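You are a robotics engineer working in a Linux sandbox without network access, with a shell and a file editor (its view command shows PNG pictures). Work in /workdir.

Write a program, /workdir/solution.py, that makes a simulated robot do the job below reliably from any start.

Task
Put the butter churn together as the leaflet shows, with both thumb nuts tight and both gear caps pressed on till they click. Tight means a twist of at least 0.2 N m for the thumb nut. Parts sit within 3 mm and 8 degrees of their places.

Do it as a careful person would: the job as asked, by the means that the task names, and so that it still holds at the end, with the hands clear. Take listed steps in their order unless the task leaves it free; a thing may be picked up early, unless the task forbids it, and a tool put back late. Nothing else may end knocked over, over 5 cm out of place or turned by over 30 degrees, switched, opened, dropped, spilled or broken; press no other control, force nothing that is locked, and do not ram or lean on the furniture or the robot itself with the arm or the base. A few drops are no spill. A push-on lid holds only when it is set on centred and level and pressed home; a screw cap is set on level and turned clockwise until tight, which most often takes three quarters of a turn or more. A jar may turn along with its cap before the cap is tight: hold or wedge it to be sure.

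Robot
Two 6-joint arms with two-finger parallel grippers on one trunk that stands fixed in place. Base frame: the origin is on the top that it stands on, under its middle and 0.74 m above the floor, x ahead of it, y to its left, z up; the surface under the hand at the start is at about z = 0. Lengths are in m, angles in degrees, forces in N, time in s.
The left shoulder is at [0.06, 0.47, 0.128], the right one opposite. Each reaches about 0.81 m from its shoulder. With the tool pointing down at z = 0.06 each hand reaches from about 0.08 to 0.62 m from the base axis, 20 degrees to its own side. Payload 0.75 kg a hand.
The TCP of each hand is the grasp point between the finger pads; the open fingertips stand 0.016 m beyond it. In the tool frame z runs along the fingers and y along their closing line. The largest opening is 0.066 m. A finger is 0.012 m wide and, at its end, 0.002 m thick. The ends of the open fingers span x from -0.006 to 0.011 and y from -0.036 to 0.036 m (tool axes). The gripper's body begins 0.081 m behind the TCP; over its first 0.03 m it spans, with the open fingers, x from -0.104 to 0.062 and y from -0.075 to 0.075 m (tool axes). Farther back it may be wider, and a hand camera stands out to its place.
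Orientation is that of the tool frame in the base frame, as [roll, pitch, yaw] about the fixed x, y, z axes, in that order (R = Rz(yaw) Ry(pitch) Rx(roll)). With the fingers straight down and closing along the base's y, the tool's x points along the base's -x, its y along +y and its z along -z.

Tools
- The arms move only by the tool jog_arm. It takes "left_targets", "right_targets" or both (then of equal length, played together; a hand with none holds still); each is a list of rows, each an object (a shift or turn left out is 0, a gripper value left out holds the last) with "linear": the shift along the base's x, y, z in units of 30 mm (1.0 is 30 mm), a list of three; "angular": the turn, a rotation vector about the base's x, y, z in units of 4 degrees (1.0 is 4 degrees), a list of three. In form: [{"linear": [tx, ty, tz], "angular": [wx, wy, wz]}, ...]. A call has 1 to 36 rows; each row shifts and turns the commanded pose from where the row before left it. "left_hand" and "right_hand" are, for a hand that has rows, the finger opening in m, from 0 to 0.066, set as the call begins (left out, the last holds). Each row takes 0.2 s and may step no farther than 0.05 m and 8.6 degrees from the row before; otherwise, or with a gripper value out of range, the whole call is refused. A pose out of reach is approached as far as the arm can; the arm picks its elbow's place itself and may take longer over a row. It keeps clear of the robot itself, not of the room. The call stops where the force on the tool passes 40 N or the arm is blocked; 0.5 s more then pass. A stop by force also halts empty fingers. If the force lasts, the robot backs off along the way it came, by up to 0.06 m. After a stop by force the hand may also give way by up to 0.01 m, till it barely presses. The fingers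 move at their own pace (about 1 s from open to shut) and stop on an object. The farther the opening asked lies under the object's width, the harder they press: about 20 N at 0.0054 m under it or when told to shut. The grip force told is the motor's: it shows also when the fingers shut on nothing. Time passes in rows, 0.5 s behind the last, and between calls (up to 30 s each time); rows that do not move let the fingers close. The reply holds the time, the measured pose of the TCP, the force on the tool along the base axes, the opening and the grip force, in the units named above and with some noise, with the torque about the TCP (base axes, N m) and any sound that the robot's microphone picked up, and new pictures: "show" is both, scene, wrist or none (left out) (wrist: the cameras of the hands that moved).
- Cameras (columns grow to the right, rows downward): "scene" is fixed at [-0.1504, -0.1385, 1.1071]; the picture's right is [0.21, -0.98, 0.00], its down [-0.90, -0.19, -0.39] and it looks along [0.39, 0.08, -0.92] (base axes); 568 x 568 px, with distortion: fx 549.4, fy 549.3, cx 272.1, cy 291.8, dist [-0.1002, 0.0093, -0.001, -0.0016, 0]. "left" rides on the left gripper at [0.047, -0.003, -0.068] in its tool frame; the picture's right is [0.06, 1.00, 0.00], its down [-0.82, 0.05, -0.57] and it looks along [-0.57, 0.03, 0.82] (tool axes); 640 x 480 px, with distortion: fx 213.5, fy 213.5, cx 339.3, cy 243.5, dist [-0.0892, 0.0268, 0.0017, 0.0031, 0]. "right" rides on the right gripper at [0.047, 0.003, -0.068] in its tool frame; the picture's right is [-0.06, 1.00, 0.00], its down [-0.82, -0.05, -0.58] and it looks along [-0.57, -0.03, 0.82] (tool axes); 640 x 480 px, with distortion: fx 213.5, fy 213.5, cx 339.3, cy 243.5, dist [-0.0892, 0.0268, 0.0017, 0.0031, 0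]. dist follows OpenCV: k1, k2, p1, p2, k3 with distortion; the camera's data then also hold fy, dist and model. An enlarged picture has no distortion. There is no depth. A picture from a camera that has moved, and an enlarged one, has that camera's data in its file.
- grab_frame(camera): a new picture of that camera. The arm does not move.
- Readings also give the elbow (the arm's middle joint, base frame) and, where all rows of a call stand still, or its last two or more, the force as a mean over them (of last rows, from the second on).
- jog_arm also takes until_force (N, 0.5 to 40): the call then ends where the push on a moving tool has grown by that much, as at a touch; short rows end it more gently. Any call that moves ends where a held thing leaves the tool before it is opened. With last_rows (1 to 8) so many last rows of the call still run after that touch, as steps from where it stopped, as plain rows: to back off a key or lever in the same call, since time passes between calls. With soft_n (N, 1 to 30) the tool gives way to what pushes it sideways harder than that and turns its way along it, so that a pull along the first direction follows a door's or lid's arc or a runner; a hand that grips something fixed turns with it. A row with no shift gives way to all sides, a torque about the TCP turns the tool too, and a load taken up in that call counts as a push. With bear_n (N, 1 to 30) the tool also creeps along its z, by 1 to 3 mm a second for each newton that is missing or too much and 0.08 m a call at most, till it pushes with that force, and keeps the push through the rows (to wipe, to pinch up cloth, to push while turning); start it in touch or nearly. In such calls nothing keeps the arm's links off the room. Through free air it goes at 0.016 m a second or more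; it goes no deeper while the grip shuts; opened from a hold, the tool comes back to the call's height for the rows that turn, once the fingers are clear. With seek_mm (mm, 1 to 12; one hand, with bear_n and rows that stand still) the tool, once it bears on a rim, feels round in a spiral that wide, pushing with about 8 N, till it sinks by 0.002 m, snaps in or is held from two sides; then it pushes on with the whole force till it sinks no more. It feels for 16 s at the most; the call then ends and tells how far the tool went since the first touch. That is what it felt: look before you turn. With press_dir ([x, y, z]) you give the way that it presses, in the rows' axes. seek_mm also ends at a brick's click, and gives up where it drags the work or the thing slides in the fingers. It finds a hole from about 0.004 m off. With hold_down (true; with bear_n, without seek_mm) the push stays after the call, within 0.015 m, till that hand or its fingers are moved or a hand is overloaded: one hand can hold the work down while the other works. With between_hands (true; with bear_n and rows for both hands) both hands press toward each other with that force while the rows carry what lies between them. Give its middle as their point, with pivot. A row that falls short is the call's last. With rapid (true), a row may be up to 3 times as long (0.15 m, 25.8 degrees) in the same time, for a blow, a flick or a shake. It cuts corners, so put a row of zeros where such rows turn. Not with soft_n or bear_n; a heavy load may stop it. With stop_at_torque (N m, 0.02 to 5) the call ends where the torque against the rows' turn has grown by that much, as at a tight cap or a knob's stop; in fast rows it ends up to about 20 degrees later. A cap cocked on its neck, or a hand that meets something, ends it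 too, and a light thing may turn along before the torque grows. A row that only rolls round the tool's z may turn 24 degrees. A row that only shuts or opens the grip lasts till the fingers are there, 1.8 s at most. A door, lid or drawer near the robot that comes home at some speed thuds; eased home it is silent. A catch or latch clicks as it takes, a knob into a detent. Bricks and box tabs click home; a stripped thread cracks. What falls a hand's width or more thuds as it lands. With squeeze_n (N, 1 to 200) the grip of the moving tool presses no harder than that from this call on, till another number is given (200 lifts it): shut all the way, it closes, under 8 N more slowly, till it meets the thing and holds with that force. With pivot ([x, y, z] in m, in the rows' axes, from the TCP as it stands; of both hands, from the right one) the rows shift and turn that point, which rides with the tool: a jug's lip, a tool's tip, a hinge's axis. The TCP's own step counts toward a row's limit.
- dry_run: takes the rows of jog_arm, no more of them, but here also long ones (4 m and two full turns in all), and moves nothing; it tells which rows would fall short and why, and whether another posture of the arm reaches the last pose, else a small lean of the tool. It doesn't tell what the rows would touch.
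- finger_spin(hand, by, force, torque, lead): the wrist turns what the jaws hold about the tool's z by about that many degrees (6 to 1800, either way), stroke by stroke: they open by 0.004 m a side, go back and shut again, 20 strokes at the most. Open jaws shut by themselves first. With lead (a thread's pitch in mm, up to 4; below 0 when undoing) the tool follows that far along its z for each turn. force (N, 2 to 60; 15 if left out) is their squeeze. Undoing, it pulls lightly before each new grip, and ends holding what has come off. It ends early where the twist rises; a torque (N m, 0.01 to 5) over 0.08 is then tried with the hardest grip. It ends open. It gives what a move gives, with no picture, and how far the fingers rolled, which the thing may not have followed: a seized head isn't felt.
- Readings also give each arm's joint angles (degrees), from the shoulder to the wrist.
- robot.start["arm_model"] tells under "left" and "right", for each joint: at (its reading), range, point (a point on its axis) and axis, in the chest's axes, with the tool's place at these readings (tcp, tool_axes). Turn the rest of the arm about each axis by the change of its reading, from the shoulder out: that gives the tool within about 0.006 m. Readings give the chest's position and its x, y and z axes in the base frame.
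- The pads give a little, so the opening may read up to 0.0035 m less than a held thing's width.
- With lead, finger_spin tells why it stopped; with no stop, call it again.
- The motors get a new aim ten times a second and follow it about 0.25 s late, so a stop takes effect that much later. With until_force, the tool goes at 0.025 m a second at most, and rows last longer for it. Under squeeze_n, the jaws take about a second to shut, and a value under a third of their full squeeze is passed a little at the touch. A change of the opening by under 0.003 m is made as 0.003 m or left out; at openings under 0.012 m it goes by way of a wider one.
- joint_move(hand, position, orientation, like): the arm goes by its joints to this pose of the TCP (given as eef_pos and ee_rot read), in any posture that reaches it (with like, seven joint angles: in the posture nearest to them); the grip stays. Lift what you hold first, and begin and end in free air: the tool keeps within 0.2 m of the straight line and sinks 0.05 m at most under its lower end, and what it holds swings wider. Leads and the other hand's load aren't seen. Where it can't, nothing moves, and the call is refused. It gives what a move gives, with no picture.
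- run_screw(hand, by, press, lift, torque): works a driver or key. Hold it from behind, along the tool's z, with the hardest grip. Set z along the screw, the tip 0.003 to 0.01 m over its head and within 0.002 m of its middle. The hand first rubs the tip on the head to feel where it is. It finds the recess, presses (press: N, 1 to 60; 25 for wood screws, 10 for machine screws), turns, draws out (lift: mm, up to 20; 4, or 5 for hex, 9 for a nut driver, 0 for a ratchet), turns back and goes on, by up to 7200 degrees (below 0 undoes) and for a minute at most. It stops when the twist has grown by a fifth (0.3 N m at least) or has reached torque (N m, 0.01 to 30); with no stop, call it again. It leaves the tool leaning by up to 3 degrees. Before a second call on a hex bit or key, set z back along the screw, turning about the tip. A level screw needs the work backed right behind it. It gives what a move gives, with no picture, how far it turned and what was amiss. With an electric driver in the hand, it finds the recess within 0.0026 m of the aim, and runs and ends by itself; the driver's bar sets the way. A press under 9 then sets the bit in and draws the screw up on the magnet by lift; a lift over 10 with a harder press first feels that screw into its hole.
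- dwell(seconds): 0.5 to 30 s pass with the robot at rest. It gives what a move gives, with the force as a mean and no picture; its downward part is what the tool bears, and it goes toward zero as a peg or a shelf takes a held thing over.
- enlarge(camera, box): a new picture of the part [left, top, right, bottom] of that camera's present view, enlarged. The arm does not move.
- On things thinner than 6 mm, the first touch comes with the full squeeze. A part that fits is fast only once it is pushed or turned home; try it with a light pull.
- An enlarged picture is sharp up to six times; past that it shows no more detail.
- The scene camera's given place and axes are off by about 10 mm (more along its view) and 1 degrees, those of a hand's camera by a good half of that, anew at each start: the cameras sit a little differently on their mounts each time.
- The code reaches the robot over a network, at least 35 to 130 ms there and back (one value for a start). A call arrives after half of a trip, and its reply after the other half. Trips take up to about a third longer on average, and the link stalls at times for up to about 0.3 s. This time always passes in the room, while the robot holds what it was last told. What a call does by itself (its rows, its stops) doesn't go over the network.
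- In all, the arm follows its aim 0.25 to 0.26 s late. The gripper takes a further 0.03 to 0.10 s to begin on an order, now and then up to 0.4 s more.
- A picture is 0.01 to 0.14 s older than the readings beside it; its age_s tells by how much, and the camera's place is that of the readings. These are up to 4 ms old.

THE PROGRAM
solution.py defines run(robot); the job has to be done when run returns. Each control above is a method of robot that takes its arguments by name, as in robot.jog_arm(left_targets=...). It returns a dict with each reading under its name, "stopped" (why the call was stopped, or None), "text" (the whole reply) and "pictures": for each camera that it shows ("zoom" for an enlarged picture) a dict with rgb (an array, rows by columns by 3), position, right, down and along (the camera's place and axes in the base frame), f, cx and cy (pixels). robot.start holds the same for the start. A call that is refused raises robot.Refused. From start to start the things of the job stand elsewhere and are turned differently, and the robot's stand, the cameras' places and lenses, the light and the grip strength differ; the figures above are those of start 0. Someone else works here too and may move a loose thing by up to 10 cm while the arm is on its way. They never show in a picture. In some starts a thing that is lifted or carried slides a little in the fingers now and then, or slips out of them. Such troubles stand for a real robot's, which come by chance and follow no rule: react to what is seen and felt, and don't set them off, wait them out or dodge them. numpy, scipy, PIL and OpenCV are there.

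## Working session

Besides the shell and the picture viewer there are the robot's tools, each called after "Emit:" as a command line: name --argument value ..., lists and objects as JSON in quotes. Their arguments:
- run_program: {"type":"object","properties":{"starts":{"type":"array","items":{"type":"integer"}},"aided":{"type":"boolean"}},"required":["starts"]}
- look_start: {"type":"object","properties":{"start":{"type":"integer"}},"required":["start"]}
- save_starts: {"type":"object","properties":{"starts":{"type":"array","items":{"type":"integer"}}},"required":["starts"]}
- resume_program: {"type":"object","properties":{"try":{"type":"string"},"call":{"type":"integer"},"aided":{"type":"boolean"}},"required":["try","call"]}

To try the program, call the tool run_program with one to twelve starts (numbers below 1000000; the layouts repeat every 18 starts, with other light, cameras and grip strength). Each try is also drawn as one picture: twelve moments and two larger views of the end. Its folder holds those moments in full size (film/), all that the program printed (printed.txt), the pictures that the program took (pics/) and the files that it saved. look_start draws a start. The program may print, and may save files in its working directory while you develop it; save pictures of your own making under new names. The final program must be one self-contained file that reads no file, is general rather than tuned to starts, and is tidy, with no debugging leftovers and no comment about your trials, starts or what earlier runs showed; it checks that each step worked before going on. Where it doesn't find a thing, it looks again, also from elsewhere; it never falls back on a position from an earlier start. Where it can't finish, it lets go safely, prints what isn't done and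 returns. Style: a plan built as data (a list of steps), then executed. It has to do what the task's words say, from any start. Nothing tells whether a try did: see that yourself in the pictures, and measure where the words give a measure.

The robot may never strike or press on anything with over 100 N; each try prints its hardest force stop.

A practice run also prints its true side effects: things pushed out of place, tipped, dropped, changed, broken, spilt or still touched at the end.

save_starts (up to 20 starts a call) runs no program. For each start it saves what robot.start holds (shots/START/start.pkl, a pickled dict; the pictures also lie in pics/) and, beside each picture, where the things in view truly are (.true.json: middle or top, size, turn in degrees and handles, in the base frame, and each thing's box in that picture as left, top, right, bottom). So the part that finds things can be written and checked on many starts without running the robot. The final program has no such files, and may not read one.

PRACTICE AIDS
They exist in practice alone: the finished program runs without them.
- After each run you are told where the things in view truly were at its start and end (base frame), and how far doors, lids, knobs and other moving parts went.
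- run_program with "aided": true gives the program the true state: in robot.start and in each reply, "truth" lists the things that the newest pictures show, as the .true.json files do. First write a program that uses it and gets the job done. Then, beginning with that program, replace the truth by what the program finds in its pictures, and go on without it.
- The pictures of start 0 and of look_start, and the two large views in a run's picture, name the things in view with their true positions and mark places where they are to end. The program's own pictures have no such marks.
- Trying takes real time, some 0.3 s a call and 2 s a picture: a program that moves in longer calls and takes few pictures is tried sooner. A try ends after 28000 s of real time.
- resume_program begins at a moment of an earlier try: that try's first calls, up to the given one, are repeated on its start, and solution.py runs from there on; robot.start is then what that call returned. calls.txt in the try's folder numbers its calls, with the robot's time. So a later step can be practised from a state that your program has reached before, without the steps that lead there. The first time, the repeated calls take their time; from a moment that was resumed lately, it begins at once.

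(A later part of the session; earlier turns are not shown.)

```bash
cd /workdir; cat src/90_job.py src/70_measure.py
```

```text
# ---------------------------------------------------------------- the job

@dataclass(eq=False)
class Step:
    words: str
    action: object
    seat: Seat


LEFT_POST, RIGHT_POST = (Seat(NUT, STAND, (x, 0, LID_LEVEL + LID_THICKNESS - 0.8), 18.5, proud=9) for x in (-POST_SPAN, POST_SPAN))
SHAFT_PIN = Seat(CAP, SHAFT, (0, 0, 122), 8, proud=7)
AXLE_PIN = Seat(CAP, LID, (*AXLE, 28), 8, proud=7)

PLAN = [
    Step("stand the shaft in the jar's bearing", put_on, Seat(SHAFT, STAND, (0, 0, BEARING_TOP - 20), 20)),
    Step("slide a paddle onto the shaft", put_on, Seat(PADDLE, SHAFT, (0, 0, 24), 106, drop=28)),
    Step("slide the spacer onto the shaft", put_on, Seat(SPACER, SHAFT, (0, 0, 46), 84, drop=24)),
    Step("slide the other paddle onto the shaft", put_on, Seat(PADDLE, SHAFT, (0, 0, 60), 70, drop=12)),
    Step("set the lid onto the posts", put_on, Seat(LID, STAND, (0, 0, LID_LEVEL), 24.5)),
    Step("set a thumb nut onto the left post", put_on, LEFT_POST),
    Step("tighten the left thumb nut", tighten, LEFT_POST),
    Step("set the other thumb nut onto the right post", put_on, RIGHT_POST),
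    Step("tighten the right thumb nut", tighten, RIGHT_POST),
    Step("slide the bushing into the lid", put_on, Seat(BUSHING, SHAFT, (0, 0, 92.2), 37.8)),
    Step("set the small gear onto the shaft", put_on, Seat(GEAR, SHAFT, (0, 0, 108.6), 21.4)),
    Step("set the crank wheel onto the lid's axle", put_on, Seat(WHEEL, LID, (*AXLE, BOSS_TOP), 22.8)),
    Step("set a gear cap onto the shaft", put_on, SHAFT_PIN),
    Step("press the shaft's cap home", press, SHAFT_PIN),
    Step("set the other gear cap onto the axle", put_on, AXLE_PIN),
    Step("press the axle's cap home", press, AXLE_PIN),
]
DOUBTS_FOR_A_STEP, SETBACKS_FOR_A_STEP, SETBACKS_IN_ALL = 3, 8, 24


def free_hands(scene, seat):
    """Sets down what a hand holds, and draws a hand that is at work up and away."""
    for arm in scene.arms:
        if arm.load:
            put_aside(scene, arm, seat)
        elif scene.travel_room(arm, arm.tool, scene.obstacles()) < 12:
            let_go(arm, arm.tool[2, 3] + 40)


def open_steps(scene, done):
    """The steps still to do; a part that has come off has to be put on again."""
    return [step for step in PLAN if step not in done or step.seat not in scene.seated]


def run(robot):
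    scene, done, setbacks, lost = Scene(robot), [], [], True
    while steps := open_steps(scene, done):
        step = steps[0]
        if setbacks.count(step) >= SETBACKS_FOR_A_STEP or len(setbacks) >= SETBACKS_IN_ALL:
            break
        try:
            free_hands(scene, step.seat)
            if lost:
                survey(scene, [seat.kind for seat in {later.seat for later in steps} - {*scene.seated}])
            lost = False
            step.action(scene, step.seat)
            done.append(step)
            print(f"done: {step.words}")
        except (Setback, robot.Refused) as trouble:
            print(f"setback ({step.words}): {trouble}")
            setbacks.append(step)
            lost = lost or isinstance(trouble, Lost)
            if isinstance(trouble, Doubt) and setbacks.count(step) >= DOUBTS_FOR_A_STEP:
                done.append(step)
                print(f"not proven: {step.words}")
    finish(scene, steps)


def finish(scene, steps):
    """Empties and parks the hands, and tells what is not done."""
    for attempt in range(5):
        with suppress(Setback, scene.robot.Refused):
            for arm in scene.arms:
                if arm.load and attempt >= 2:
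                    set_down_at_once(arm)
            free_hands(scene, (steps or PLAN)[0].seat)
            for arm in scene.arms:
                scene.park(arm)
            break
    for step in steps:
        print(f"not done: {step.words}")


# ---------------------------------------------------------------- close looks

CLOSE, FAR = (16, 10, 7, 5, 3), (6, 4, 3, 2.5, 2)


def merit(found):
    return (found.score - 0.15) * found.count ** 0.4


def rough_fits(views, shape, guesses, prior, reach, screens, reaches):
    """Fits from the guesses and from their likeliest shifts by up to `reach` mm, each with its guess; the best first."""
    starts = [(guess, guess) for guess in guesses if len(guesses) < 20]
    shifted = [(score, guess, place) for guess in guesses if reach
               for score, place in slide(views[0], shape, guess, reach, screens, keep=2)]
    starts += [entry[1:] for entry in sorted(shifted, key=lambda entry: -entry[0])[:24]]
    found = [(fit(views, shape, place, prior, reaches, screens, guess), guess) for guess, place in starts or [(guesses[0],) * 2]]
    return sorted(found, key=lambda pair: -merit(pair[0]))


def best_fit(views, shape, guesses, prior, reach, screens=(), reaches=CLOSE):
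    rough = rough_fits(views, shape, guesses, prior, reach, screens, reaches[:2])
    fine = [fit(views, shape, found.place, prior, reaches[2:], screens, guess) for found, guess in rough[:5]]
    for found in fine:
        singles = [fit([view], shape, found.place, firmness(0.5, 0.5, 0.3, 0.3), reaches[2:], screens) for view in views]
        found.score = sum(single.score * single.count for single in singles) / (sum(single.count for single in singles) + 1e-9)
    return max(fine, key=merit)


def triangulate(views, kind, place, reach, screens):
    """Moves the part to where the views' lines of sight to it meet. Gives that place, and the views
    each moved by the little that its line misses it."""
    middle, lines = apply(place, kind.middle), []
    for view in views:
        found, _ = rough_fits([view], kind.shape, [place], firmness(5, 5, 2, 2), reach, screens, CLOSE[1:4])[0]
        point = apply(found.place, kind.middle)
        ray = unit(point - view.eye)
        lines.append((np.eye(3) - np.outer(ray, ray), point - middle))
    way = np.linalg.solve(sum(across for across, _ in lines) + 0.003 * np.eye(3), sum(across @ point for across, point in lines))
    return pose(way) @ place, [view.shifted(limited(across @ (way - point), 1.3)) for view, (across, point) in zip(views, lines)]


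def spun(kind, place):
    """The place, and those near it that a fit could not tell from it by itself."""
    return [place @ turn(Z, spin) for spin in ((0, -kind.ripple / 3, kind.ripple / 3) if 0 < kind.ripple < 45 else (0,))]


def insight(view, shape, place, point, radius):
    """How much the shape's edges near that point tell of its position, as an information matrix.
    It counts for little unless the picture holds all that is near."""
    trace = Trace(view, shape, place, limit=400)
    if not len(trace.points):
        return 1e-3 * np.eye(3)
    near = np.exp(-np.sum((apply(place, trace.points) - point) ** 2, 1) / radius ** 2)
    whole = view.shows(point + radius * np.vstack([np.eye(3), -np.eye(3)])).mean() ** 6
    slopes = trace.jacobian(place)[:, :3]
    return whole * (slopes.T * trace.weight * near) @ slopes + 1e-3 * np.eye(3)


def stereo(scene, arm, base, shape, place, points, radius):
    """Takes pictures of the shape round each of the points, from those two poses near `base` that
    tell most. The last ones taken come first."""
    obstacles, options = scene.obstacles(), []
    for offset in [(0, 0), *polar(22, np.arange(4) * 90), *polar(45, np.arange(8) * 45 + 22), *polar(75, np.arange(8) * 45)]:
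        tools = (shift(*offset, up) @ base for up in (0, 20, 45, 80))
        tool = next((t for t in tools if arm.slack(t) > 2 and scene.travel_room(arm, t, obstacles) > 17), None)
        if tool is not None:
            options.append((tool, np.array([insight(arm.foreseen(tool), shape, place, point, 0.7 * radius) for point in points])))
    pairs = sorted(combinations(options, 2), key=lambda two: np.einsum("kii->", np.linalg.inv(two[0][1] + two[1][1])))
    pair = next((two for two in pairs[:40] if all(arm.reaches(tool) for tool, _ in two)), None)
    if pair is None:
        raise Setback("there is no place to look from")
    views = []
    for tool, _ in sorted(pair, key=lambda option: -gap(option[0], base)):
        scene.travel(arm, tool)
        views += [arm.picture(point, radius) for point in points]
    return views[::-1]


def spins(kind):
    """Turns about the part's axis, so many that a fit from one of them finds the true one."""
    span = kind.period or kind.ripple
    return [turn(Z, spin) for spin in np.arange(0, span, np.clip(kind.ripple / 3, span / 32, 15))] if span else [np.eye(4)]


def tumbles(kind):
    """Turns to all the directions that the part's axis may have."""
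    count = int(np.clip(0.12 * kind.size ** 2, 70, 400)) if kind.tumble > 45 else 170
    heights = 1 - 2 * (np.arange(count) + 0.5) / count
    directions = np.c_[polar(np.sqrt(1 - heights ** 2), 137.508 * np.arange(count)), heights]
    rolls = spins(kind)[:{GEAR: 3, NUT: 1, SHAFT: 1}.get(kind)]
    return [swing(Z, direction) @ roll for direction in directions if angle_between(direction, Z) < kind.tumble + 3 for roll in rolls]


def mistakable(kind):
    """Moves that leave much of the part's outline as it was."""
    if kind is SHAFT:
        return [shift(z=along) @ kind.turned(turn(X, flip)) for along in range(-24, 25, 6) for flip in (0, 180)]
    return spins(kind) + [kind.turned(turn(X, 180))] * (kind.tumble == 180)


def find_pose(views, kind, guesses, reach, screens):
    """Finds how a part of that kind lies: in each view alone, and then in all of them."""
    leads = [found.place for view in views
             for found, _ in rough_fits([view], kind.shape, guesses, firmness(10, 10, 12, 8), reach, screens, CLOSE[:3])[:2]]
    found = None
    for _ in range(2):
        options = [triangulate(views, kind, place, reach, screens) for place in leads]
        options = [(fit(seen, kind.shape, place, firmness(4, 4, 8, 8), CLOSE, screens), seen) for place, seen in options]
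        found, seen = max(options + [(found, seen)] if found else options, key=lambda option: merit(option[0]))
        others = [found.place @ move for move in mistakable(kind)]
        leads = [best_fit(seen, kind.shape, others, firmness(4, 4, 5, 5), 3, screens).place]
    return found if kind is not GEAR else keyed(seen, found, screens)


def keyed(views, gear, screens=()):
    """The gear's fit, turned by whole teeth so that its square hole fits too."""
    scores = {spin: fit(views, GEAR_HOLE, gear.place @ turn(Z, spin), firmness(0.1, 0.1, 0.1, 0.5), (4, 3), screens).score
              for spin in (0, -GEAR.ripple, GEAR.ripple)}
    gear.place = gear.place @ turn(Z, max(scores, key=lambda spin: scores[spin] + 0.06 * (spin == 0)))
    return gear


def measure_loose(scene, arm, thing, base):
    """Finds how a loose part lies, and makes sure that it is the right part."""
    views = stereo(scene, arm, base, thing.kind.shape, thing.place, [thing.middle], 1.15 * thing.kind.size + 16)
    thing.place, thing.seen_by = recognise(scene, views, thing), arm


def recognise(scene, views, thing):
    kind = thing.kind
    screens = [(other.kind.shape, other.place) for other in scene.fitted() if gap(other.place, thing.place) < 200]

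    def search(other, middle, turns, reach=18):
        guesses = [scene.rested(other, pose(middle) @ axes @ pose(-other.middle)) for axes in turns]
        return find_pose(views, other, guesses, reach, screens)

    known = pose(axes=thing.place)
    leaning = [turn(np.r_[polar(1, 45 * i), 0], tip) @ known for i in range(8) for tip in (7, 14) if kind.size > 30]
    found = search(kind, thing.middle, spun(kind, known) + spins(kind) + leaning)
    needed = (0.4 if kind is LID else 0.46) - 0.04 * min(scene.letdowns(kind, thing.middle), 2)
    if found.score < needed + 0.06 or kind.size < 20 and angle_between(found.place[:3, 2], Z) > 4:
        found = max(found, search(kind, thing.middle, tumbles(kind)), key=merit)
    middle = apply(found.place, kind.middle)
    rivals = [search(other, middle, [pose(axes=found.place) @ spin for spin in spins(other)[:3]], 4)
              for other in LOOKALIKES if kind in LOOKALIKES and other is not kind]
    twins = [other for other in scene.fitted(kind) if np.linalg.norm(other.middle - middle) < 12]
    if found.score < needed or found.count < 70 or twins or any(rival.score > found.score + 0.05 for rival in rivals):
        scene.false_hints.append((kind, thing.middle))
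        raise Lost(f"the {kind.name} is not where it was seen")
    return kind.alike(found.place, swing(Z, Z + 0.3 * scene.homeward(middle)))


def measure_load(arm):
    """Finds how the part sits in the fingers; False if it cannot be made out."""
    thing, kind = arm.load, arm.load.kind
    if arm.opening < min(kind.width, kind.height) - 5:
        arm.unload()
        raise Lost(f"the {kind.name} is not in the fingers")
    view = arm.picture(apply(arm.tool @ thing.grip, kind.middle), 1.3 * kind.size + 4)
    view.screens = [screen for screen in view.screens if screen[0] is not kind.shape]
    found = best_fit([view], kind.shape, spun(kind, view.tool @ thing.grip), firmness(2, 2, 4, 5), 6)
    if found.score < 0.5:
        pivots = [pose(PAD) @ turn(Y, tip) @ pose(-PAD) for tip in (-32, -20, -10, 10, 20, 32)]
        found = max(found, best_fit([view], kind.shape, [view.tool @ pivot @ thing.grip for pivot in pivots],
                                    firmness(4, 4, 6, 6), 10), key=merit)
    if kind is GEAR:
        found = keyed([view], found)
    if found.score > 0.36:
        thing.grip = inverse(view.tool) @ kind.alike(found.place, view.tool @ thing.grip)
    thing.place = view.tool @ thing.grip
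    return found.score > 0.36


def churn_shape(scene):
    """All that is put together so far, in the stand's frame."""
    stand, *parts = scene.fitted()
    shape = STAND.shape
    for part in parts:
        within = inverse(stand.place) @ part.place
        shape = shape.joined(part.kind.shape, pose(within[:3, 3]) @ turn(Z, heading(within)))
    return shape


def measure_churn(scene, views, spin, reach, screens=()):
    """Finds the place of the stand with all that is on it; `spin` is how well its turn is known."""
    shape, place = churn_shape(scene), scene.fitted(STAND)[0].place
    level = pose(place[:3, 3]) @ turn(Z, heading(place))
    found = best_fit(views, shape, [level], firmness(reach / 2, 1.5, 0.05, spin), reach, screens)
    if found.score < 0.36:
        wider = best_fit(views, shape, [level @ turn(Z, angle) for angle in range(-20, 21, 4)], firmness(10, 1.5, 0.05, 3), 30, screens)
        found = wider if wider.score > max(0.36, found.score + 0.05) else found
    if found.score < 0.29:
        raise Lost("the stand is not where it was")
    move_churn(scene, found.place)


def move_churn(scene, place):
    correction = place @ inverse(scene.fitted(STAND)[0].place)
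    for thing in {*scene.fitted(), *scene.seated.values()}:
        thing.place = correction @ thing.place


def measure_fitted(scene, views, thing, guesses, prior, reach):
    screens = [(other.kind.shape, other.place) for other in scene.fitted() if other is not thing]
    return best_fit(views, thing.kind.shape, guesses, prior, reach, screens)
```

```bash
cd /workdir; cat src/30_parts.py src/72_search.py
```

```text
# ---------------------------------------------------------------- the gripper and the things

FINGER_EDGE = [(15.19, 14.67, -14), (9.15, 1.49, 16), (9.15, -0.08, 16), (-0.85, -0.08, 16), (-11.43, 2.89, -14)]
FINGER = [(16, (-0.85, 9.15), (-0.08, 1.49)), (-14, (-11.43, 15.19), (2.89, 14.67)), (-36, (-20, 20), (5, 25)),
          (-50, (-28, 30), (6, 29)), (-78, (-28, 30), (6, 29))]
GRIPPER_BODY = [Hull([*product((-24, 24), (-77, 77), [-76]), *product((-35, 35), (-77, 77), [-100, -114])]),
                Hull(product((24, 64), (-13, 13), (-100, -68))),
                Hull(product((-118, -35), (-24, 24), (-148, -99))),
                Hull(product((-38, 38), (-38, 38), (-225, -112)))]
PAD, FINGERTIP = np.array([3, 0, 13]), np.array([4.15, 0, 16])
ARM_LINK = Hull(product((-20, 320), (-35, 35), (-35, 35)))


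def finger_points(points, opening):
    return [(np.array(points) + Y * opening / 2) * [1, side, 1] for side in (1, -1)]


@lru_cache(maxsize=None)
def fingers(opening):
    levels = [list(product(xs, ys, [z])) for z, xs, ys in FINGER]
    return [Hull(points) for part in (levels[:3], levels[2:]) for points in finger_points(sum(part, []), opening)]


def finger_edges(opening):
    left, right = finger_points(FINGER_EDGE, opening)
    return Shape(1.0).wire(left).wire(right)


BOARD_HEIGHT = 12.0
BOARD_SIZES = {"dasher board": (260, 240), "lid board": (260, 280)}
BOARDS = {name: Shape(5).prism([rectangle(*size)], 0, BOARD_HEIGHT, 2) for name, size in BOARD_SIZES.items()}
HOLDER, HOLDER_FLOOR = (-85, 75), 16.0
HOLDER_SHAPE = Shape(3).turned([(16, BOARD_HEIGHT), (16, 36)], [(5, HOLDER_FLOOR), (5, 36)], at=HOLDER)

PLATE_SIZE, PLATE_TOP, BEARING_TOP, JAR_TOP, STUD_TOP, POST_SPAN = (200, 140), 17.5, 46.0, 120.0, 145.0, 78.0
LID_LEVEL, LID_THICKNESS, AXLE, BOSS_TOP = 121.5, 6.7, (0, 55), 15.2


def stand_shape():
    bearing = Shape(1.5).turned([(12, 24, 0, 0.3), (12, BEARING_TOP, 0.5)], [(4.8, 24), (4.8, BEARING_TOP - 2.6), (7.4, BEARING_TOP)])
    post = Shape(2).turned([(9, PLATE_TOP), (9, 22), (5.4, 22), (5.4, JAR_TOP - 1), (2.8, JAR_TOP - 1), (2.8, STUD_TOP, 0.8)])
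    jar = Shape(5).turned([(59.8, PLATE_TOP), (59.8, JAR_TOP)], [(56.7, 22), (56.7, JAR_TOP)], solid=False)
    return (Shape(5).prism([rectangle(*PLATE_SIZE)], 0, PLATE_TOP, 2.5).joined(bearing, weight=2).joined(jar, weight=0.4)
            .joined(post, shift(POST_SPAN)).joined(post, shift(-POST_SPAN)))


def shaft_shape():
    return (Shape(1.5).turned([(4, 0, 1.5), (4, 20), (10.5, 20), (10.5, 24)]).prism([rectangle(7.9, 7.9)], 24, 85)
            .turned([(4, 85), (4, 108.6, 0.5)]).prism([rectangle(5.3, 5.3)], 108.6, 122).turned([(2.2, 122), (2.2, 130, 1.5)]))


def paddle_shape():
    shape = Shape(2.5).prism([polar(12.1, np.arange(24) * 15), rectangle(8.7, 8.7)[::-1]], 0, 22)
    for quarter in range(4):
        shape = shape.joined(Shape(2.5).prism([rectangle(38, 7) + [27, 0]], 0, 22, 1), turn(Z, 90 * quarter))
    return shape


def spacer_shape():
    return Shape(1.5).turned([(11.4, 0, 0, 0), (12, 0.6), (12, 13.4), (11.4, 14, 0, 0.3)], [(6.2, 0), (6.2, 13), (7.2, 14)])


def lid_shape():
    top = LID_THICKNESS
    shape = Shape(3).turned([(63, 0), (63, top, 0.7)], [(8.5, 0), (8.5, top - 0.8), (9.3, top)])
    for x in (POST_SPAN, -POST_SPAN):
        ear = Shape(2).turned([(13.5, 0), (13.5, top, 0.5)], [(3.7, 0), (3.7, top - 1), (4.7, top)], at=(x, 0))
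        shape = shape.joined(ear.prism([rectangle(14, 23) + [x - np.sign(x) * 14, 0]], 0, top - 0.3))
    knob = Shape(2).turned([(10, top), (10, top + 8, 0, 0), (11, top + 8, 0, 0), (11, 29.5, 3)], at=(0, -40))
    axle = Shape(1).turned([(8, top), (8, BOSS_TOP), (4.9, BOSS_TOP), (4.9, 28, 1), (2.2, 28), (2.2, 36, 1)], at=AXLE)
    return shape.joined(knob).joined(axle)


def nut_shape():
    body, face = (polar(np.tile([radius, radius - 0.85], 24), np.arange(48) * 7.5) for radius in (13.6, 13.05))
    return (Shape(1.5).prism([body], 4.2, 13.35, upright=False, weight=0.7, gap=rectangle(10, 10))
            .prism([face], 13.35, 14, upright=False, foot=0, gap=rectangle(10, 10))
            .turned([(8.5, 0, 0.5), (8.5, 4.2, 0, 0), (7.5, 4.2, 0, 0), (7.5, 14, 0, 0)], [(3.45, 0), (3.45, 13), (4.45, 14)]))


def bushing_shape():
    return Shape(1.5).turned([(8, 0, 0.5), (8, 8.5, 0, 0), (12.5, 8.5), (12.5, 15.5), (12, 16, 0, 0.3)],
                             [(4.3, 0), (4.3, 15.3), (5, 16)])


def wheel_shape():
    teeth = toothed(32, [(37.2, 1.97), (40, 1.66), (42.35, 0.65)])
    disc = Shape(2.5).prism([teeth, polar(5.3, -np.arange(24) * 15)], 0, 12, upright=False)
    handle = Shape(2).turned([(5.5, 12), (5.5, 17, 0, 0), (8.5, 20, 2), (9.1, 46, 4)], at=(27.5, 0))
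    return handle.joined(disc, turn(Z, 360 / 64))


def gear_shape():
    teeth = toothed(12, [(12.2, 1.93), (15.08, 1.54), (17.27, 0.62)])
    return Shape(1.5).prism([teeth, rectangle(5.94, 5.94)[::-1]], 0, 12, upright=False)


def gear_hole_shape():
    shape = Shape(0.5).prism([rectangle(24, 24), rectangle(5.94, 5.94)[::-1]], 0, 12, upright=False)
    shape.edges = shape.edges[np.linalg.norm(shape.edges[:, :2], axis=1) < 6]
    return shape


def cap_shape():
    groove = [(8.5, 8.15, 0, 0.6), (8.25, 8.55, 0, 0), (8.5, 8.95, 0, 0.6)]
    bore = [(3.5, 0, 0, 0.5), (2.3, 1), (2.3, 9, 0, 0), (0, 9, 0, 0), (0, 13.9, 0, 0)]
    return Shape(1.0).turned([(8.5, 0, 0.5), *groove, (8.5, 10.85), (5, 13.9)], bore)


@dataclass(eq=False)
class Kind:
    """A kind of part, with its origin under its middle.

    It fits the same after a turn by `period` degrees (0: any turn), its finest pattern repeats after
    `ripple` degrees, and it may be found tipped by up to `tumble` degrees (90: both faces are alike).
    It is pinched at `grip`, where it is `width` wide, from one of the `azimuths`, and it goes on
    its guide by its `holes`.
    """

    name: str
    shape: Shape
    hue: str = "wood"
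    period: float = 0
    ripple: float = 0
    tumble: float = 180
    grip: tuple = (0, 0, 7)
    width: float = 0
    azimuths: tuple = tuple(range(0, 360, 15))
    holes: tuple = ((0, 0),)

    def __post_init__(self):
        self.balls = self.shape.balls()
        rims = self.shape.edges[self.shape.edges[:, 6:12].any(1)]
        points, roundings = rims[:, :3], rims[:, 12:13]
        self.height = np.max(points[:, 2:] + roundings)
        self.radius = np.linalg.norm(points[:, :2], axis=1).max()
        self.middle = self.height / 2 * Z
        self.size = np.hypot(self.radius, self.height / 2)
        directions = unit(list(product((-2, -1, 0, 1, 2), (-2, -1, 0, 1, 2), (-2, 0, 2))))
        farthest = np.argmax(points @ directions.T + roundings, 0)
        self.hull = Hull(points[farthest] + roundings[farthest] * directions)

    def turned(self, axes):
        """The part after that turn about its middle."""
        return pose(self.middle) @ axes @ pose(-self.middle)

    def alike(self, place, reference):
        """Of the places that look the same as that one, the nearest to the reference."""
        if self.tumble == 90 and place[:3, 2] @ reference[:3, 2] < 0:
            place = place @ self.turned(turn(X, 180))
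        spin, step = heading(inverse(place) @ reference), self.period or self.ripple
        return place @ turn(Z, step * round(spin / step) if step else spin)


STAND = Kind("stand", stand_shape(), period=180, ripple=180)
STAND.balls = np.vstack([STAND.balls, [(*polar(58.3, angle), z, 2) for angle in range(0, 360, 8) for z in (45, 70, 95)]])
SHAFT = Kind("shaft", shaft_shape(), period=90, ripple=90, grip=(0, 0, 102), width=8)
PADDLE = Kind("paddle", paddle_shape(), period=90, ripple=90, tumble=90, grip=(0, 0, 17), width=24.2, azimuths=(45, 135, 225, 315))
SPACER = Kind("spacer", spacer_shape(), "blue", tumble=90, width=24)
LID = Kind("lid", lid_shape(), "red", period=360, ripple=360, tumble=20, grip=(0, -40, 18), width=22,
           azimuths=(240, 255, 270, 285, 300), holes=((POST_SPAN, 0), (-POST_SPAN, 0)))
NUT = Kind("thumb nut", nut_shape(), "brass", ripple=15, grip=(0, 0, 6), width=26.5)
BUSHING = Kind("bushing", bushing_shape(), "white", grip=(0, 0, 13), width=25)
WHEEL = Kind("crank wheel", wheel_shape(), "white", period=360, ripple=11.25, tumble=20, grip=(27.5, 0, 30), width=18,
             azimuths=tuple(range(-90, 105, 15)))
GEAR = Kind("small gear", gear_shape(), "brass", period=90, ripple=30, tumble=90, grip=(0, 0, 6.5), width=33.5,
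            azimuths=tuple(range(15, 360, 30)))
CAP = Kind("gear cap", cap_shape(), "green", grip=(0, 0, 6.5), width=17)
GEAR_HOLE = gear_hole_shape()
LOOKALIKES = (NUT, GEAR, BUSHING)


# ---------------------------------------------------------------- searching the table

LOOKOUTS = ((280, 620, 15), (300, 470, 0), (190, 310, 0), (330, 290, 45), (350, 100, -10), (200, 90, -50), (250, 260, -80))
LEFT_LIMIT = 535
HUES = {"red": (1.09, 0.05, 0.3), "green": (-0.85, -0.43, 0.3), "blue": (-0.46, 0.75, 0.25),
        "brass": (0.02, -0.5, 0.18), "white": (-0.14, 0.28, 0.1), "table": (0.03, 0.02, 0.13), "drab": (0.03, 0.02, 0.35)}


def look_around(scene):
    """A round of pictures from both hands; each round is taken from somewhat other places."""
    dx, dy = polar(25 * (scene.surveys > 0), 137.5 * scene.surveys)
    swivel = 15 * ((scene.surveys + 1) % 3 - 1)
    scene.surveys += 1
    views = []
    for arm in scene.arms:
        scene.park(arm)
    for arm, side in zip(scene.arms, (1, -1)):
        for x, y, azimuth in LOOKOUTS:
            if arm.mount_score < 0.8:
                locate_camera(arm)
            scene.travel(arm, upright((x + dx, min(side * y + dy, LEFT_LIMIT), 255), side * azimuth + swivel), 66)
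            views.append(arm.survey_picture())
    return views


def tones(scene, views):
    """For each view an image of redness, blueness and brightness, as compared with the table's."""
    sides = [place[1, 3] for place in scene.boards.values()]
    table = Map((100, min(sides) - 150), (460, max(sides) + 150), 8)
    bare = scene.ground(np.dstack([table.points, table.points[..., :1]])) == 0
    mixer = np.float32([[1, 0, 1 / 3], [-1, -1, 1 / 3], [0, 1, 1 / 3]])
    images = [np.log(view.image.blurred(0.6) + 8) @ mixer for view in views]
    samples = {arm: [] for arm in scene.arms}
    for view, image in zip(views, images):
        flat, seen = table.sample(view, image, 0)
        samples[view.arm].append(flat[seen & bare])
    medians = {arm: np.median(np.vstack(found), 0) for arm, found in samples.items()}
    return [image - medians[view.arm] for view, image in zip(views, images)]


def on_feet(scene, points, margin):
    feet = [(arm.linkage.shoulder, 100) for arm in scene.arms] + [(0 * Z, 60)]
    return np.any([np.linalg.norm(points[..., :2] - foot[:2], axis=-1) < radius + margin for foot, radius in feet], 0)


class Chart(Map):
    """What a round of pictures shows at one height, seen from above: how much each spot has each
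    hue and, as "wood", how much it stands out from its ground."""

    def __init__(self, scene, views, images, low, high, height):
        super().__init__(low, high, 2)
        self.height = height
        self.ground = scene.ground(np.dstack([self.points, self.points[..., :1]])).astype(np.float32)
        plain = cv2.morphologyEx(self.ground, cv2.MORPH_GRADIENT, np.ones((9, 9))) == 0
        self.cues, total = dict.fromkeys([*HUES, "wood"], 0), 0.02
        for view, image in zip(views, images):
            flat, seen = self.sample(view, image, height)
            redness, blueness, light = np.moveaxis(flat, 2, 0)
            weight = seen / (1 + np.sum((self.points - view.eye[:2]) ** 2, 2, dtype=np.float32) / (view.eye[2] - height) ** 2) ** 3
            total += weight
            for hue, (red, blue, spread) in HUES.items():
                self.cues[hue] += weight * np.exp(-((redness - red) ** 2 + (blueness - blue) ** 2) / (2 * spread ** 2))
            board = self.ground == BOARD_HEIGHT
            for region in (seen & board, seen & ~board):
                light = light - region * (np.median(light[region]) if region.any() else 0)
            level = cv2.medianBlur(np.clip(128 + 100 * light * seen, 0, 255).astype(np.uint8), 35) / 100 - 1.28
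            self.cues["wood"] += weight * np.where(plain, np.clip(np.abs(light - level) / 0.22 - 0.25, 0, 1), 0.15)
        self.cues = {name: np.float32(cue / total) for name, cue in self.cues.items()}
        self.cues["foreign"], dyed = (np.float32(1 - 0.02 / total - self.cues[hue]) for hue in ("table", "drab"))
        self.cues["brass"] += 0.4 * self.cues["white"]
        busy = ((dyed > 0.5) | (self.cues["wood"] > 0.5) & (self.ground == 0)) & ~on_feet(scene, self.points, 15)
        self.cloth = np.uint8(busy)
        for operation, size in ((cv2.MORPH_CLOSE, 13), (cv2.MORPH_OPEN, 21)):
            self.cloth = cv2.morphologyEx(self.cloth, operation, cv2.getStructuringElement(cv2.MORPH_ELLIPSE, (size, size)))

    def match(self, cue, shape, reach):
        """How much more of the cue lies where the shape is 1 than where it is -1, for each spot."""
        stencil = self.stencil(shape, reach)
        stencil = np.where(stencil > 0, 1 / np.sum(stencil > 0), stencil / np.sum(stencil < 0))
        return cv2.filter2D(self.cues[cue], -1, stencil, borderType=cv2.BORDER_CONSTANT)

    def hints(self, kind):
        """Score, middle and turn of the spots that look like a part of that kind."""
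        turns = {PADDLE: spins(kind), SHAFT: [turn(Z, spin) @ turn(Y, 90) for spin in range(0, 180, 9)]}.get(kind, [np.eye(4)])

        def outline(axes):
            def shape(points):
                local = apply(inverse(axes), np.c_[points.reshape(-1, 2), np.full(points[..., 0].size, -100)]) + kind.middle
                inside = kind.shape.hides(local, 1e6 * axes[2, :3]).reshape(points.shape[:2])
                away = cv2.distanceTransform(np.uint8(~inside), cv2.DIST_L2, 3) * self.pitch
                return inside - 1.0 * ((away > 5) & (away < 16))
            return shape

        scores = np.array([self.match(kind.hue, outline(axes), int(kind.size) + 16) for axes in turns])
        best = scores.max(0)
        cells = np.argwhere((best == cv2.dilate(best, np.ones((13, 13)))) & (best > 0.1))
        heights = self.ground + (5 if kind is SHAFT else kind.height / 2) if self.height < 20 else 0 * best + self.height
        return [(best[i, j], np.r_[self.points[i, j], heights[i, j]], turns[scores[:, i, j].argmax()]) for i, j in cells]


def nearest_views(views, point, count=3):
    seeing = [view for view in views if view.shows(np.array([point]))[0]] or views
    return sorted(seeing, key=lambda view: np.linalg.norm(view.eye - point))[:count]


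def find_stand(scene, views):
    """The stand is looked for where it was or, at first, between the boards."""
    if scene.fitted():
        guesses = [scene.fitted(STAND)[0].place @ turn(Z, spin) for spin in range(-30, 31, 6)]
    else:
        middle = np.mean([place[:3, 3] for place in scene.boards.values()], 0)
        guesses = [pose(middle) @ turn(Z, spin) for spin in range(-132, -45, 6)]
        scene.things.insert(0, Thing(STAND, guesses[0], fitted=True))
    near, shape, starts = nearest_views(views, guesses[0][:3, 3], 6), churn_shape(scene), []
    for view in near:
        slid = sorted((hit for guess in guesses for hit in slide(view, shape, guess, 130)), key=lambda hit: -hit[0])
        starts += [shift(*view.on_level(view.project(apply(place, 20 * Z)), 20)[:2]) @ pose(axes=place) for _, place in slid[:3]]
    found = best_fit(near[:5], shape, starts + [guesses[len(guesses) // 2]], firmness(15, 1, 0.1, 5), 0, reaches=(10, 6, 4, 3, 2))
    if found.score < 0.25:
        raise Lost("the stand is not to be seen")
    move_churn(scene, found.place)


def find_leaflet(chart):
    """The place of the middle of the leaflet's foot."""
    def foot(spin):
        def shape(points):
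            ahead, aside = np.moveaxis(points @ turn(Z, spin)[:2, :2], -1, 0)
            behind, within = (ahead > 4) & (ahead < 40), np.abs(aside) < 205
            return (behind & within) - 1.0 * (within & (ahead < -4) & (ahead > -40) | behind & (np.abs(np.abs(aside) - 270) < 50))
        return shape

    turns = range(-15, 16, 3)
    scores = np.array([chart.match("foreign", foot(spin), 330) for spin in turns]) * (chart.points[..., 0] > 400)
    spin, *cell = np.unravel_index(scores.argmax(), scores.shape)
    return shift(*chart.points[tuple(cell)] - [4, 0]) @ turn(Z, turns[spin])


def out_of_bounds(scene, leaflet, points):
    """Which points lie on the robot's feet or behind the leaflet's foot."""
    ahead, aside, _ = apply(inverse(leaflet), points).T
    return (ahead > 0) & (np.abs(aside) < 260) | on_feet(scene, points, 5)


def find_clutter(scene, chart, leaflet):
    """Balls for the leaflet and for other large things that have no part in the job."""
    heights = np.minimum(3 * chart.pitch * cv2.distanceTransform(chart.cloth, cv2.DIST_L2, 3), 55)[::5, ::5]
    points = np.dstack([chart.points[::5, ::5], heights - 5])[heights > 0]
    keep = ~out_of_bounds(scene, leaflet, points)
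    for thing in scene.things:
        keep &= np.linalg.norm((points - thing.middle)[:, :2], axis=1) > thing.kind.size + 25
    return np.vstack([placed(leaflet, LEAFLET_BALLS), np.c_[points[keep], np.full(keep.sum(), 5)]])


def find_parts(scene, views, charts, leaflet, wanted):
    """Puts a thing into the scene for each of the kinds, at its likeliest spot."""
    stand = scene.fitted(STAND)[0]
    cloth = cv2.blur(np.float32(charts[0].cloth), (35, 35))

    def credit(kind, score, middle):
        taken = [other for other in scene.things if (kind.hue in (other.kind.hue, "wood") or {kind, other.kind} <= {*LOOKALIKES, WHEEL})
                 and np.linalg.norm(other.middle - middle) < (8 if other.fitted and middle[2] > 20 else other.kind.radius + 8)]
        bearing = kind is BUSHING and middle[2] < 110 and np.linalg.norm((middle - stand.middle)[:2]) < 62
        if taken or bearing or out_of_bounds(scene, leaflet, middle):
            return 0
        cell = tuple(np.clip((middle[:2] - charts[0].low) / charts[0].pitch, 0, np.array(cloth.shape) - 1).astype(int))
        amid_cloth = cloth[cell] ** 2 * (kind not in (LID, WHEEL) and middle[2] < 25)
        return score * 0.3 ** (scene.letdowns(kind, middle) + 3 * amid_cloth + (middle[2] > 25) / 3)

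    def sightings(kind):
        hints = [hint for chart in (charts if kind.hue != "wood" else charts[:1]) for hint in chart.hints(kind)]
        if kind is SHAFT:
            hints.append((1, apply(scene.boards["dasher board"], (*HOLDER, HOLDER_FLOOR)) + kind.middle, np.eye(4)))
        rated = sorted(((credit(kind, *hint[:2]), *hint[1:]) for hint in hints), key=lambda hint: -hint[0])
        for rating, middle, axes in [hint for hint in rated[:7] if hint[0] > 0.05 * rated[0][0]]:
            turns = [axes, axes @ turn(Y, 180)] if axes[2, 2] < 0.5 else [axes] if kind is PADDLE else spins(kind)
            guesses = [pose(middle) @ axes @ pose(-kind.middle) for axes in turns]
            found = best_fit(nearest_views(views, middle), kind.shape, guesses, firmness(5, 3, 3, 6), 8, reaches=FAR)
            yield np.log(found.score * rating + 1e-6), Thing(kind, found.place)

    def worth(choice):
        things = [thing for _, thing in choice if thing]
        clashes = sum(np.linalg.norm(a.middle - b.middle) < a.kind.radius + 4 for a, b in combinations(things, 2))
        return sum(value for value, _ in choice) - 100 * clashes

    for group in ((LID,), (WHEEL,), (CAP,), (SPACER,), LOOKALIKES, (SHAFT,), (PADDLE,)):
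        seen = {kind: [*sightings(kind), (-20, None)] for kind in group if kind in wanted}
        choice = max(product(*(seen[kind] for kind in wanted if kind in group)), key=worth)
        scene.things += [thing for _, thing in choice if thing]


def study(scene, views, wanted):
    find_stand(scene, views)
    scene.things = [thing for thing in scene.things if thing.fitted or thing in scene.seated.values()]
    images = tones(scene, views)
    middle = scene.fitted(STAND)[0].middle[:2]
    charts = [Chart(scene, views, images, (10, -830), (640, 830), 15)]
    if scene.surveys > 1:
        charts += [Chart(scene, views, images, middle - 130, middle + 130, height) for height in (32, 60, 85, 110, 135, 155)]
    leaflet = find_leaflet(charts[0])
    find_parts(scene, views, charts, leaflet, wanted)
    scene.clutter = find_clutter(scene, charts[0], leaflet)
    return charts, leaflet


def survey(scene, wanted):
    """Looks over the whole table for the boards, the stand, the leaflet and the wanted kinds of parts."""
    views = look_around(scene)
    boards, score = calibrate(scene.arms, views)
    if score < 0.3:
        raise Lost("the boards are not to be seen")
    scene.boards = boards
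    study(scene, views, wanted)
```

```bash
cd /workdir; cat tools/lg.sh; for s in 1 7 15 16; do echo "== $s"; grep -nE "setback|done:|not done|not proven" runs/026_start$s/printed.txt | cut -c1-200; done
```

```text
#!/bin/bash
# lg.sh RUN START from to [width]
awk -v a=$3 -v b=$4 '{n=substr($1,2)+0; if (n>=a && n<=b) print}' /workdir/runs/$1_start$2/log.txt | sed -E 's/  +/ /g; s/\[ /[/g; s/ \]/]/g; s/\[( ?[a-z]+:[0-9.]+ ?)+\] [0-9.]+s//' | grep -v CHECKP | cut -c1-${5:-190}
== 1
1:167s setback (slide a paddle onto the shaft): the paddle sits askew in the fingers
2:314s setback (slide the spacer onto the shaft): the spacer sits askew in the fingers
3:1153s setback (slide the bushing into the lid): a part slipped out of the left hand
4:1234s setback (slide the bushing into the lid): the bushing is not where it was seen
5:1316s setback (slide the bushing into the lid): the bushing is not where it was seen
6:1441s setback (slide the bushing into the lid): the bushing cannot be made out in the fingers
== 7
1:378s setback (slide the other paddle onto the shaft): the paddle is not in the fingers
== 15
1:178s setback (slide a paddle onto the shaft): the paddle sits askew in the fingers
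2:394s setback (slide the other paddle onto the shaft): the paddle is not in the fingers
3:1185s setback (slide the bushing into the lid): a part slipped out of the left hand
4:1298s setback (slide the bushing into the lid): the bushing is not in the fingers
5:1513s setback (set the small gear onto the shaft): a part slipped out of the right hand
6:1986s setback (set the other gear cap onto the axle): the gear cap is not on its seat
== 16
1:464s setback (set a thumb nut onto the left post): a part slipped out of the right hand
2:835s setback (set the other thumb nut onto the right post): a part slipped out of the right hand
3:1220s setback (slide the bushing into the lid): the bushing is not on its seat
4:1456s setback (set a gear cap onto the shaft): a part slipped out of the left hand
```

```bash
cd /workdir; cat src/60_scene.py src/75_ways.py
```

```text
# ---------------------------------------------------------------- the table and the ways over it

@dataclass(eq=False)
class Thing:
    """A part. While an arm holds it, `grip` is its pose in that arm's tool frame and `origin` where it
    lay. It is `seen_by` the arm that has measured it since it was last touched, and `fitted` once
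    it has been seen on its seat. A cap has `clicked` once it was heard to go home."""

    kind: Kind
    place: np.ndarray
    grip: np.ndarray = None
    origin: np.ndarray = None
    fitted: bool = False
    clicked: bool = False
    seen_by: Arm = None
    tries: int = 0

    @property
    def middle(self):
        return apply(self.place, self.kind.middle)

    @property
    def tilt(self):
        return angle_between(self.place[:3, 2], Z)


def placed(frame, balls):
    return np.c_[apply(frame, balls[:, :3]), balls[:, 3]]


BOARD_BALLS = {name: shape.balls() for name, shape in BOARDS.items()}
BOARD_BALLS["dasher board"] = np.vstack([BOARD_BALLS["dasher board"], HOLDER_SHAPE.balls()])
LEAFLET_BALLS = np.array([(0.454 * up + 6, y, 0.891 * up, 8) for up in range(0, 300, 14) for y in range(-210, 211, 15)])
ROBOT_BALLS = np.array([(0, 0, z, 60 if z < 60 else 35) for z in range(0, 500, 20)]
                       + [(60 + x, side * 470 + y, z, 10) for side in (1, -1) for radius, z in ((98, 10), (60, 45), (60, 70))
                          for x, y in polar(radius, np.arange(0, 360, 8))])


class Scene:
    """What is known of the table: the fixed things, the parts and the arms."""

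    def __init__(self, robot):
        self.robot = robot
        self.arms = [Arm(robot, "left"), Arm(robot, "right")]
        self.boards = {}
        self.clutter = np.zeros((0, 4))
        self.things = []
        self.seated = {}
        self.false_hints = []
        self.misses = []
        self.surveys = 0

    def fitted(self, kind=None):
        return [thing for thing in self.things if thing.fitted and kind in (None, thing.kind)]

    def loose(self, kind):
        return [thing for thing in self.things if thing.kind is kind and thing not in self.seated.values()]

    def doubt(self, kind, arm, tool):
        """A cost for a grip that is like those that have failed."""
        return 4 * sum((other, hand) == (kind, arm) and twist(tried, tool) < 28 for other, hand, tried in self.misses)

    def letdowns(self, kind, point):
        """How often a close look has found no such part at that point."""
        return sum(other is kind and np.linalg.norm(hint - point) < 15 for other, hint in self.false_hints)

    def homeward(self, point):
        """The level direction from the point to the nearer shoulder."""
        return unit(min(((arm.linkage.shoulder - point) * [1, 1, 0] for arm in self.arms), key=np.linalg.norm))

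    def obstacles(self, *without):
        balls = [ROBOT_BALLS, self.clutter] + [placed(place, BOARD_BALLS[name]) for name, place in self.boards.items()]
        return np.vstack(balls + [placed(thing.place, thing.kind.balls) for thing in self.things
                                  if thing.grip is None and thing not in without])

    def ground(self, points):
        """The height of the table, board or plate under the points."""
        heights = np.zeros(np.shape(points)[:-1])
        slabs = [(place, BOARD_SIZES[name], BOARD_HEIGHT) for name, place in self.boards.items()]
        for place, size, top in slabs + [(stand.place, PLATE_SIZE, PLATE_TOP) for stand in self.fitted(STAND)]:
            heights[np.all(np.abs(apply(inverse(place), points)[..., :2]) < np.array(size) / 2, -1)] = top
        return heights

    def rested(self, kind, place):
        """That place raised or lowered till the part touches the ground, if it is near the ground."""
        points = apply(place, kind.balls[:, :3])
        height = np.min(points[:, 2] - kind.balls[:, 3] * (kind is SHAFT) - self.ground(points))
        return shift(z=-height * (height < 12)) @ place

    def room(self, hulls, frame, obstacles):
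        """How far those solids are from the nearest obstacle or from the ground."""
        corners = apply(frame, np.vstack([hull.corners for hull in hulls]))
        near = obstacles[np.all((obstacles[:, :3] > corners.min(0) - 70) & (obstacles[:, :3] < corners.max(0) + 70), 1)]
        local = apply(inverse(frame), near[:, :3])
        return min(np.min(corners[:, 2] - self.ground(corners)),
                   *(np.min(hull.distance(local) - near[:, 3], initial=40) for hull in hulls))

    def body_room(self, arm, tool, obstacles):
        upper, fore, _ = arm.linkage.frames(arm.angles(tool))
        tall = obstacles[obstacles[:, 2] > 90]
        return min(self.room(GRIPPER_BODY, tool, obstacles), *(self.room([ARM_LINK], link, tall) for link in (upper, fore)))

    def travel_room(self, arm, tool, obstacles):
        rooms = [self.body_room(arm, tool, obstacles), self.room(fingers(round(max(arm.opening, arm.jaws))), tool, obstacles)]
        rooms += [self.room([arm.load.kind.hull], tool @ arm.load.grip, obstacles)] if arm.load else []
        return min(rooms)

    def route(self, arm, goal):
        """The lowest way to the goal that keeps clear of everything, as legs of joint angles."""
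        obstacles = self.obstacles()
        ends = [arm.tool, goal]
        rooms = [self.travel_room(arm, end, obstacles) for end in ends]
        best, best_margin = None, -np.inf
        heights = 0, 80, 120, 160, 200, 240, 280, 310
        for height, inward, ahead in (*product(heights, (0, 90), [0]), *product(heights, [0], [270])):
            high = [arm.raised(shift(max(ahead - end[0, 3], 0) * (ahead > 0)) @ end, height, inward) for end in ends]
            stops = [arm.angles(end) for end in (ends[0], *high, goal)]
            legs = [arm.sweep(first, last) for first, last in zip(stops, stops[1:]) if np.abs(last - first).max() > 0.01]
            margin = np.inf
            for angles in sum(legs, []):
                tool = arm.linkage.tool(angles + arm.offsets)
                needed = min(25, *(room + 0.2 * gap(tool, end) - 2 for room, end in zip(rooms, ends)))
                margin = min(margin, (self.travel_room(arm, tool, obstacles) - needed) / max(needed, 8))
                if margin < min(best_margin, 0):
                    break
            if margin > best_margin:
                best, best_margin = legs, margin
            if margin >= 0:
                break
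        if best_margin < -1:
            raise Setback(f"the {arm.name} arm has no free way")
        return best

    def travel(self, arm, goal, jaws=None):
        """Takes the arm to the goal, once the other arm is out of the way."""
        self.park(self.arms[arm is self.arms[0]])
        self.move(arm, goal, jaws)

    def move(self, arm, goal, jaws=None):
        if jaws is not None:
            arm.jaws = jaws
        for _ in range(3):
            arm.follow([arm.linkage.tool(angles) for leg in self.route(arm, goal) for angles in leg + leg[-1:]] or [arm.reading], jaws)
            if gap(arm.tool, goal) < 25 and twist(arm.tool, goal) < 8:
                return
        raise Setback(f"the {arm.name} arm did not get where it was going")

    def park(self, arm):
        goal = upright((240, np.sign(arm.linkage.shoulder[1]) * 540, 260))
        if gap(arm.tool, goal) > 30:
            self.move(arm, goal, 66)


# ---------------------------------------------------------------- choosing arm and grip

LEANS = (0, 10, -10, 20, -20, 30, -30, 40, -40, 50, -50, 60, -60, 75, -75, 90, -90, 110, -110, 135, -135)
STEEPEST = 56


@dataclass
class Way:
    """How a part is to be carried: `grip` is its pose in the tool frame, `end` where it is let go.
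    That is its seat if the way is `direct`, or else a spot where it can be taken anew."""

    cost: float = np.inf
    arm: Arm = None
    grip: np.ndarray = None
    jaws: float = 0.0
    end: np.ndarray = None
    direct: bool = False


def slant(tool):
    return angle_between(tool[:3, 2], -Z)


def laid(kind, spot, axes):
    """The part with those axes, resting on that spot."""
    x, y, _ = apply(axes, kind.middle)
    return pose(spot) @ shift(-x, -y, -apply(axes, kind.hull.corners)[:, 2].min()) @ axes


class Planner:
    """Weighs the ways to take a part and to put it somewhere."""

    def __init__(self, scene, thing):
        self.scene, self.thing, self.kind = scene, thing, thing.kind
        self.obstacles = scene.obstacles(thing)
        self.known = {}

    def strain(self, arm, tool, rise, jaws):
        """What it costs to come down to that pose from `rise` mm above: little where the arm is far
        from its limits and from all obstacles."""
        key = (arm.name, rise, jaws, *np.round(tool[:3] * [20, 20, 20, 1]).ravel())
            tools = tool, shift(z=rise) @ tool
            slack = min(map(arm.slack, tools))
            body = min(self.scene.body_room(arm, end, self.obstacles) for end in tools) if slack > 2 else 0
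            tips = self.scene.room(fingers(round(jaws)), tool, self.obstacles) if body > 3 else -np.inf
            self.known[key] = np.inf if tips < -1.5 else (
                25 / (slack - 1.5) + 30 / (body - 2) + 3 / max(tips, 0.8) + 10 * max(0.8 - tips, 0)
                + np.abs(arm.angles(tool)[[3, 5]]) @ [1 / 60, 1 / 120] + (slant(tool) / 20) ** 2)

    def best_pose(self, tools, rise, jaws):
        """The arm that gets to one of those poses most easily, and that pose."""
        options = [(self.strain(arm, tool, rise, jaws) + gap(arm.tool, tool) / 150, arm, tool)
                   for arm, tool in product(self.scene.arms, tools)]
        for cost, arm, tool in sorted(options, key=lambda option: option[0])[:20]:
            if cost < np.inf and arm.reaches(tool):
                return arm, tool
        raise Setback(f"no hand gets to the {self.kind.name}")

    def best_end(self, arm, grip, ends):
        """The cheapest of the ends, which come as cost, place and height of the approach."""
        back = inverse(grip)
        return min(((cost + self.strain(arm, end @ back, rise, self.kind.width + 8), end) for cost, end, rise in ends
                    if slant(end @ back) < STEEPEST or self.kind is SHAFT), key=lambda pair: pair[0], default=(np.inf, None))

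    def holds(self, start):
        """The tool poses that pinch the part in that place, each with a cost for how it leans against
        the part's axis. The fingertips are kept off the ground, and off what a tilted part leans on."""
        kind = self.kind
        tips = np.vstack(finger_points(FINGER_EDGE[1:4], kind.width))
        dodges = (0, 0), (3, 0), (-2, 0), (0, 2.5), (3, 2.5)
        for lean, azimuth, (along, up) in product(LEANS, kind.azimuths, dodges[:None if start is self.thing.place and self.thing.tilt > 8 else 1]):
            point = kind.grip + (along + 3 * np.sin(np.radians(abs(lean))) * (abs(lean) < 60)) * Z
            point[2] = point[2] if abs(lean) <= 90 else kind.height - point[2]
            tool = start @ upright(point, azimuth, lean) @ pose(-PAD)
            if slant(tool) < STEEPEST and (abs(lean) > 45 or not along and not up):
                corners = apply(tool, tips)
                lift = max(up, 1.2 - np.min(corners[:, 2] - self.scene.ground(corners)))
                if lift < apply(start, point)[2] - corners[:, 2].min() - 2.3:
                    yield min(abs(lean) / 20, 3) ** 2 + 2 * (lean < 0) + abs(along) / 2 + up, shift(z=lift) @ tool

    def best_way(self, start, ends_for, limit=np.inf):
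        """The cheapest way from that place to one of the ends that a grip allows."""
        scene, kind, best = self.scene, self.kind, Way(limit)
        own = placed(start, kind.balls)
        for (cost, tool), arm in product(sorted(self.holds(start), key=lambda hold: hold[0] + (slant(hold[1]) / 20) ** 2), scene.arms):
            if start is self.thing.place:
                cost += 2 * (self.thing.seen_by not in (arm, None)) + scene.doubt(kind, arm, tool)
            if cost + (slant(tool) / 20) ** 2 + 3 > best.cost:
                continue
            strain, jaws = min((self.strain(arm, tool, 40, kind.width + play) + 30 / play, kind.width + play) for play in (16, 9))
            if cost + strain + 2 < best.cost and all(scene.room(fingers(round(jaws)), shift(z=up) @ tool, own) > 0.8 for up in (0, 6, 14)):
                grip = inverse(tool) @ start
                last, end = self.best_end(arm, grip, ends_for(grip))
                if cost + strain + last < best.cost and all(map(arm.reaches, (tool, shift(z=40) @ tool, end @ inverse(grip)))):
                    best = Way(cost + strain + last, arm, grip, jaws, end)
        return best

    def spots(self, seat):
        """Bare places on the table or a board, those best for a change of grip first."""
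        scene, radius = self.scene, max(self.kind.radius, self.kind.height / 2)
        sides = [place[1, 3] for place in scene.boards.values()]
        points = Map((120, min(sides) - 60), (420, max(sides) + 60), 15).points.reshape(-1, 2)
        points = np.c_[points, scene.ground(np.c_[points, 0 * points[:, 0]])]
        tall = np.clip(self.obstacles[:, 2] - 30, 0, 100) * 0.4
        free = np.array([np.min(np.linalg.norm(self.obstacles[:, :2] - p[:2], axis=1) - self.obstacles[:, 3] - tall) for p in points])

        def effort(*places):
            return np.min([np.max(np.broadcast_arrays(*(np.linalg.norm((p - arm.linkage.shoulder)[..., :2], axis=-1) + extra
                                                        for p, extra in places), 520), 0) for arm in scene.arms], 0)

        rating = (effort((self.thing.middle, 0), (points, 0)) + 2 * effort((points, 0), (seat[:3, 3], 30))
                  - np.minimum(free - radius, 45) + 0.05 * np.linalg.norm(points - self.thing.middle, axis=1))
        rating[(free < radius + 14) | (points[:, 2] > BOARD_HEIGHT)] = np.inf
        while np.isfinite(rating.min()):
            spot = points[rating.argmin()]
            rating[np.linalg.norm(points - spot, axis=1) < 40] = np.inf
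            yield spot

    def rests(self, spot, seat):
        """How the part may wait on that spot, the best way first: turned as on its seat, or lying
        with its top toward the nearer shoulder, from where a hand can stand it up."""
        standing, lying = turn(Z, heading(seat)), swing(Z, self.scene.homeward(spot))
        return [lying] if self.kind is SHAFT else [standing] + [lying] * int(self.thing.tilt > 35)

    def ends_on(self, spot, rest, grip):
        """Ways to set the part down so that it comes to that rest; it may be tipped a little as it
        is let go, and turned otherwise."""
        closing, lying = inverse(grip)[:3, 1], rest[2, 2] < 0.5
        tips = (0, 14, -14) if lying and self.kind is not SHAFT else (0, 14, -14, 28, -28)
        for angle, tip in product((90, -90) if lying else (0,), tips):
            if slant(turn(closing, angle + tip) @ inverse(grip)) < STEEPEST:
                for spin in range(0, 360, 15):
                    settled = turn(Z, spin) @ turn(closing, angle)
                    askew = twist(settled, rest) if self.kind.period == 360 else angle_between(settled[:3, 2], rest[:3, 2])
                    if askew < 40 or self.kind is SHAFT or not lying:
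                        yield (tip / 10) ** 2 + (askew / 30) ** 2, laid(self.kind, spot, settled @ turn(closing, tip)), 30

    def ends_anyhow(self, spot, seat, grip):
        """Ways to be rid of the part on that spot: at a rest if the grip allows it, or else as it hangs."""
        for rest in self.rests(spot, seat):
            yield from self.ends_on(spot, rest, grip)
        for azimuth in range(0, 360, 30):
            yield 40, laid(self.kind, spot, pose(axes=upright(spot, azimuth) @ grip)), 30

    def plan(self, seat):
        """The best way to the seat, or to a rest from which the remainder is easier."""
        start, place = self.thing.place, seat.place(self.scene)
        best = self.best_way(start, lambda grip: seat.ends(place))
        best.direct, total = True, best.cost
        for spot in islice(self.spots(place), 4 * (best.cost > 18)):
            ends_for, remainder = lambda grip: seat.ends(place), 0
            for rest in self.rests(spot, place):
                onward = self.best_way(laid(self.kind, spot, rest), ends_for, total - remainder - 13)
                if not onward.arm:
                    break
                ends_for, remainder = partial(self.ends_on, spot, rest), remainder + onward.cost + 8
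                first = self.best_way(start, ends_for, total - remainder)
                if first.arm:
                    best, total = first, first.cost + remainder
        return best
```

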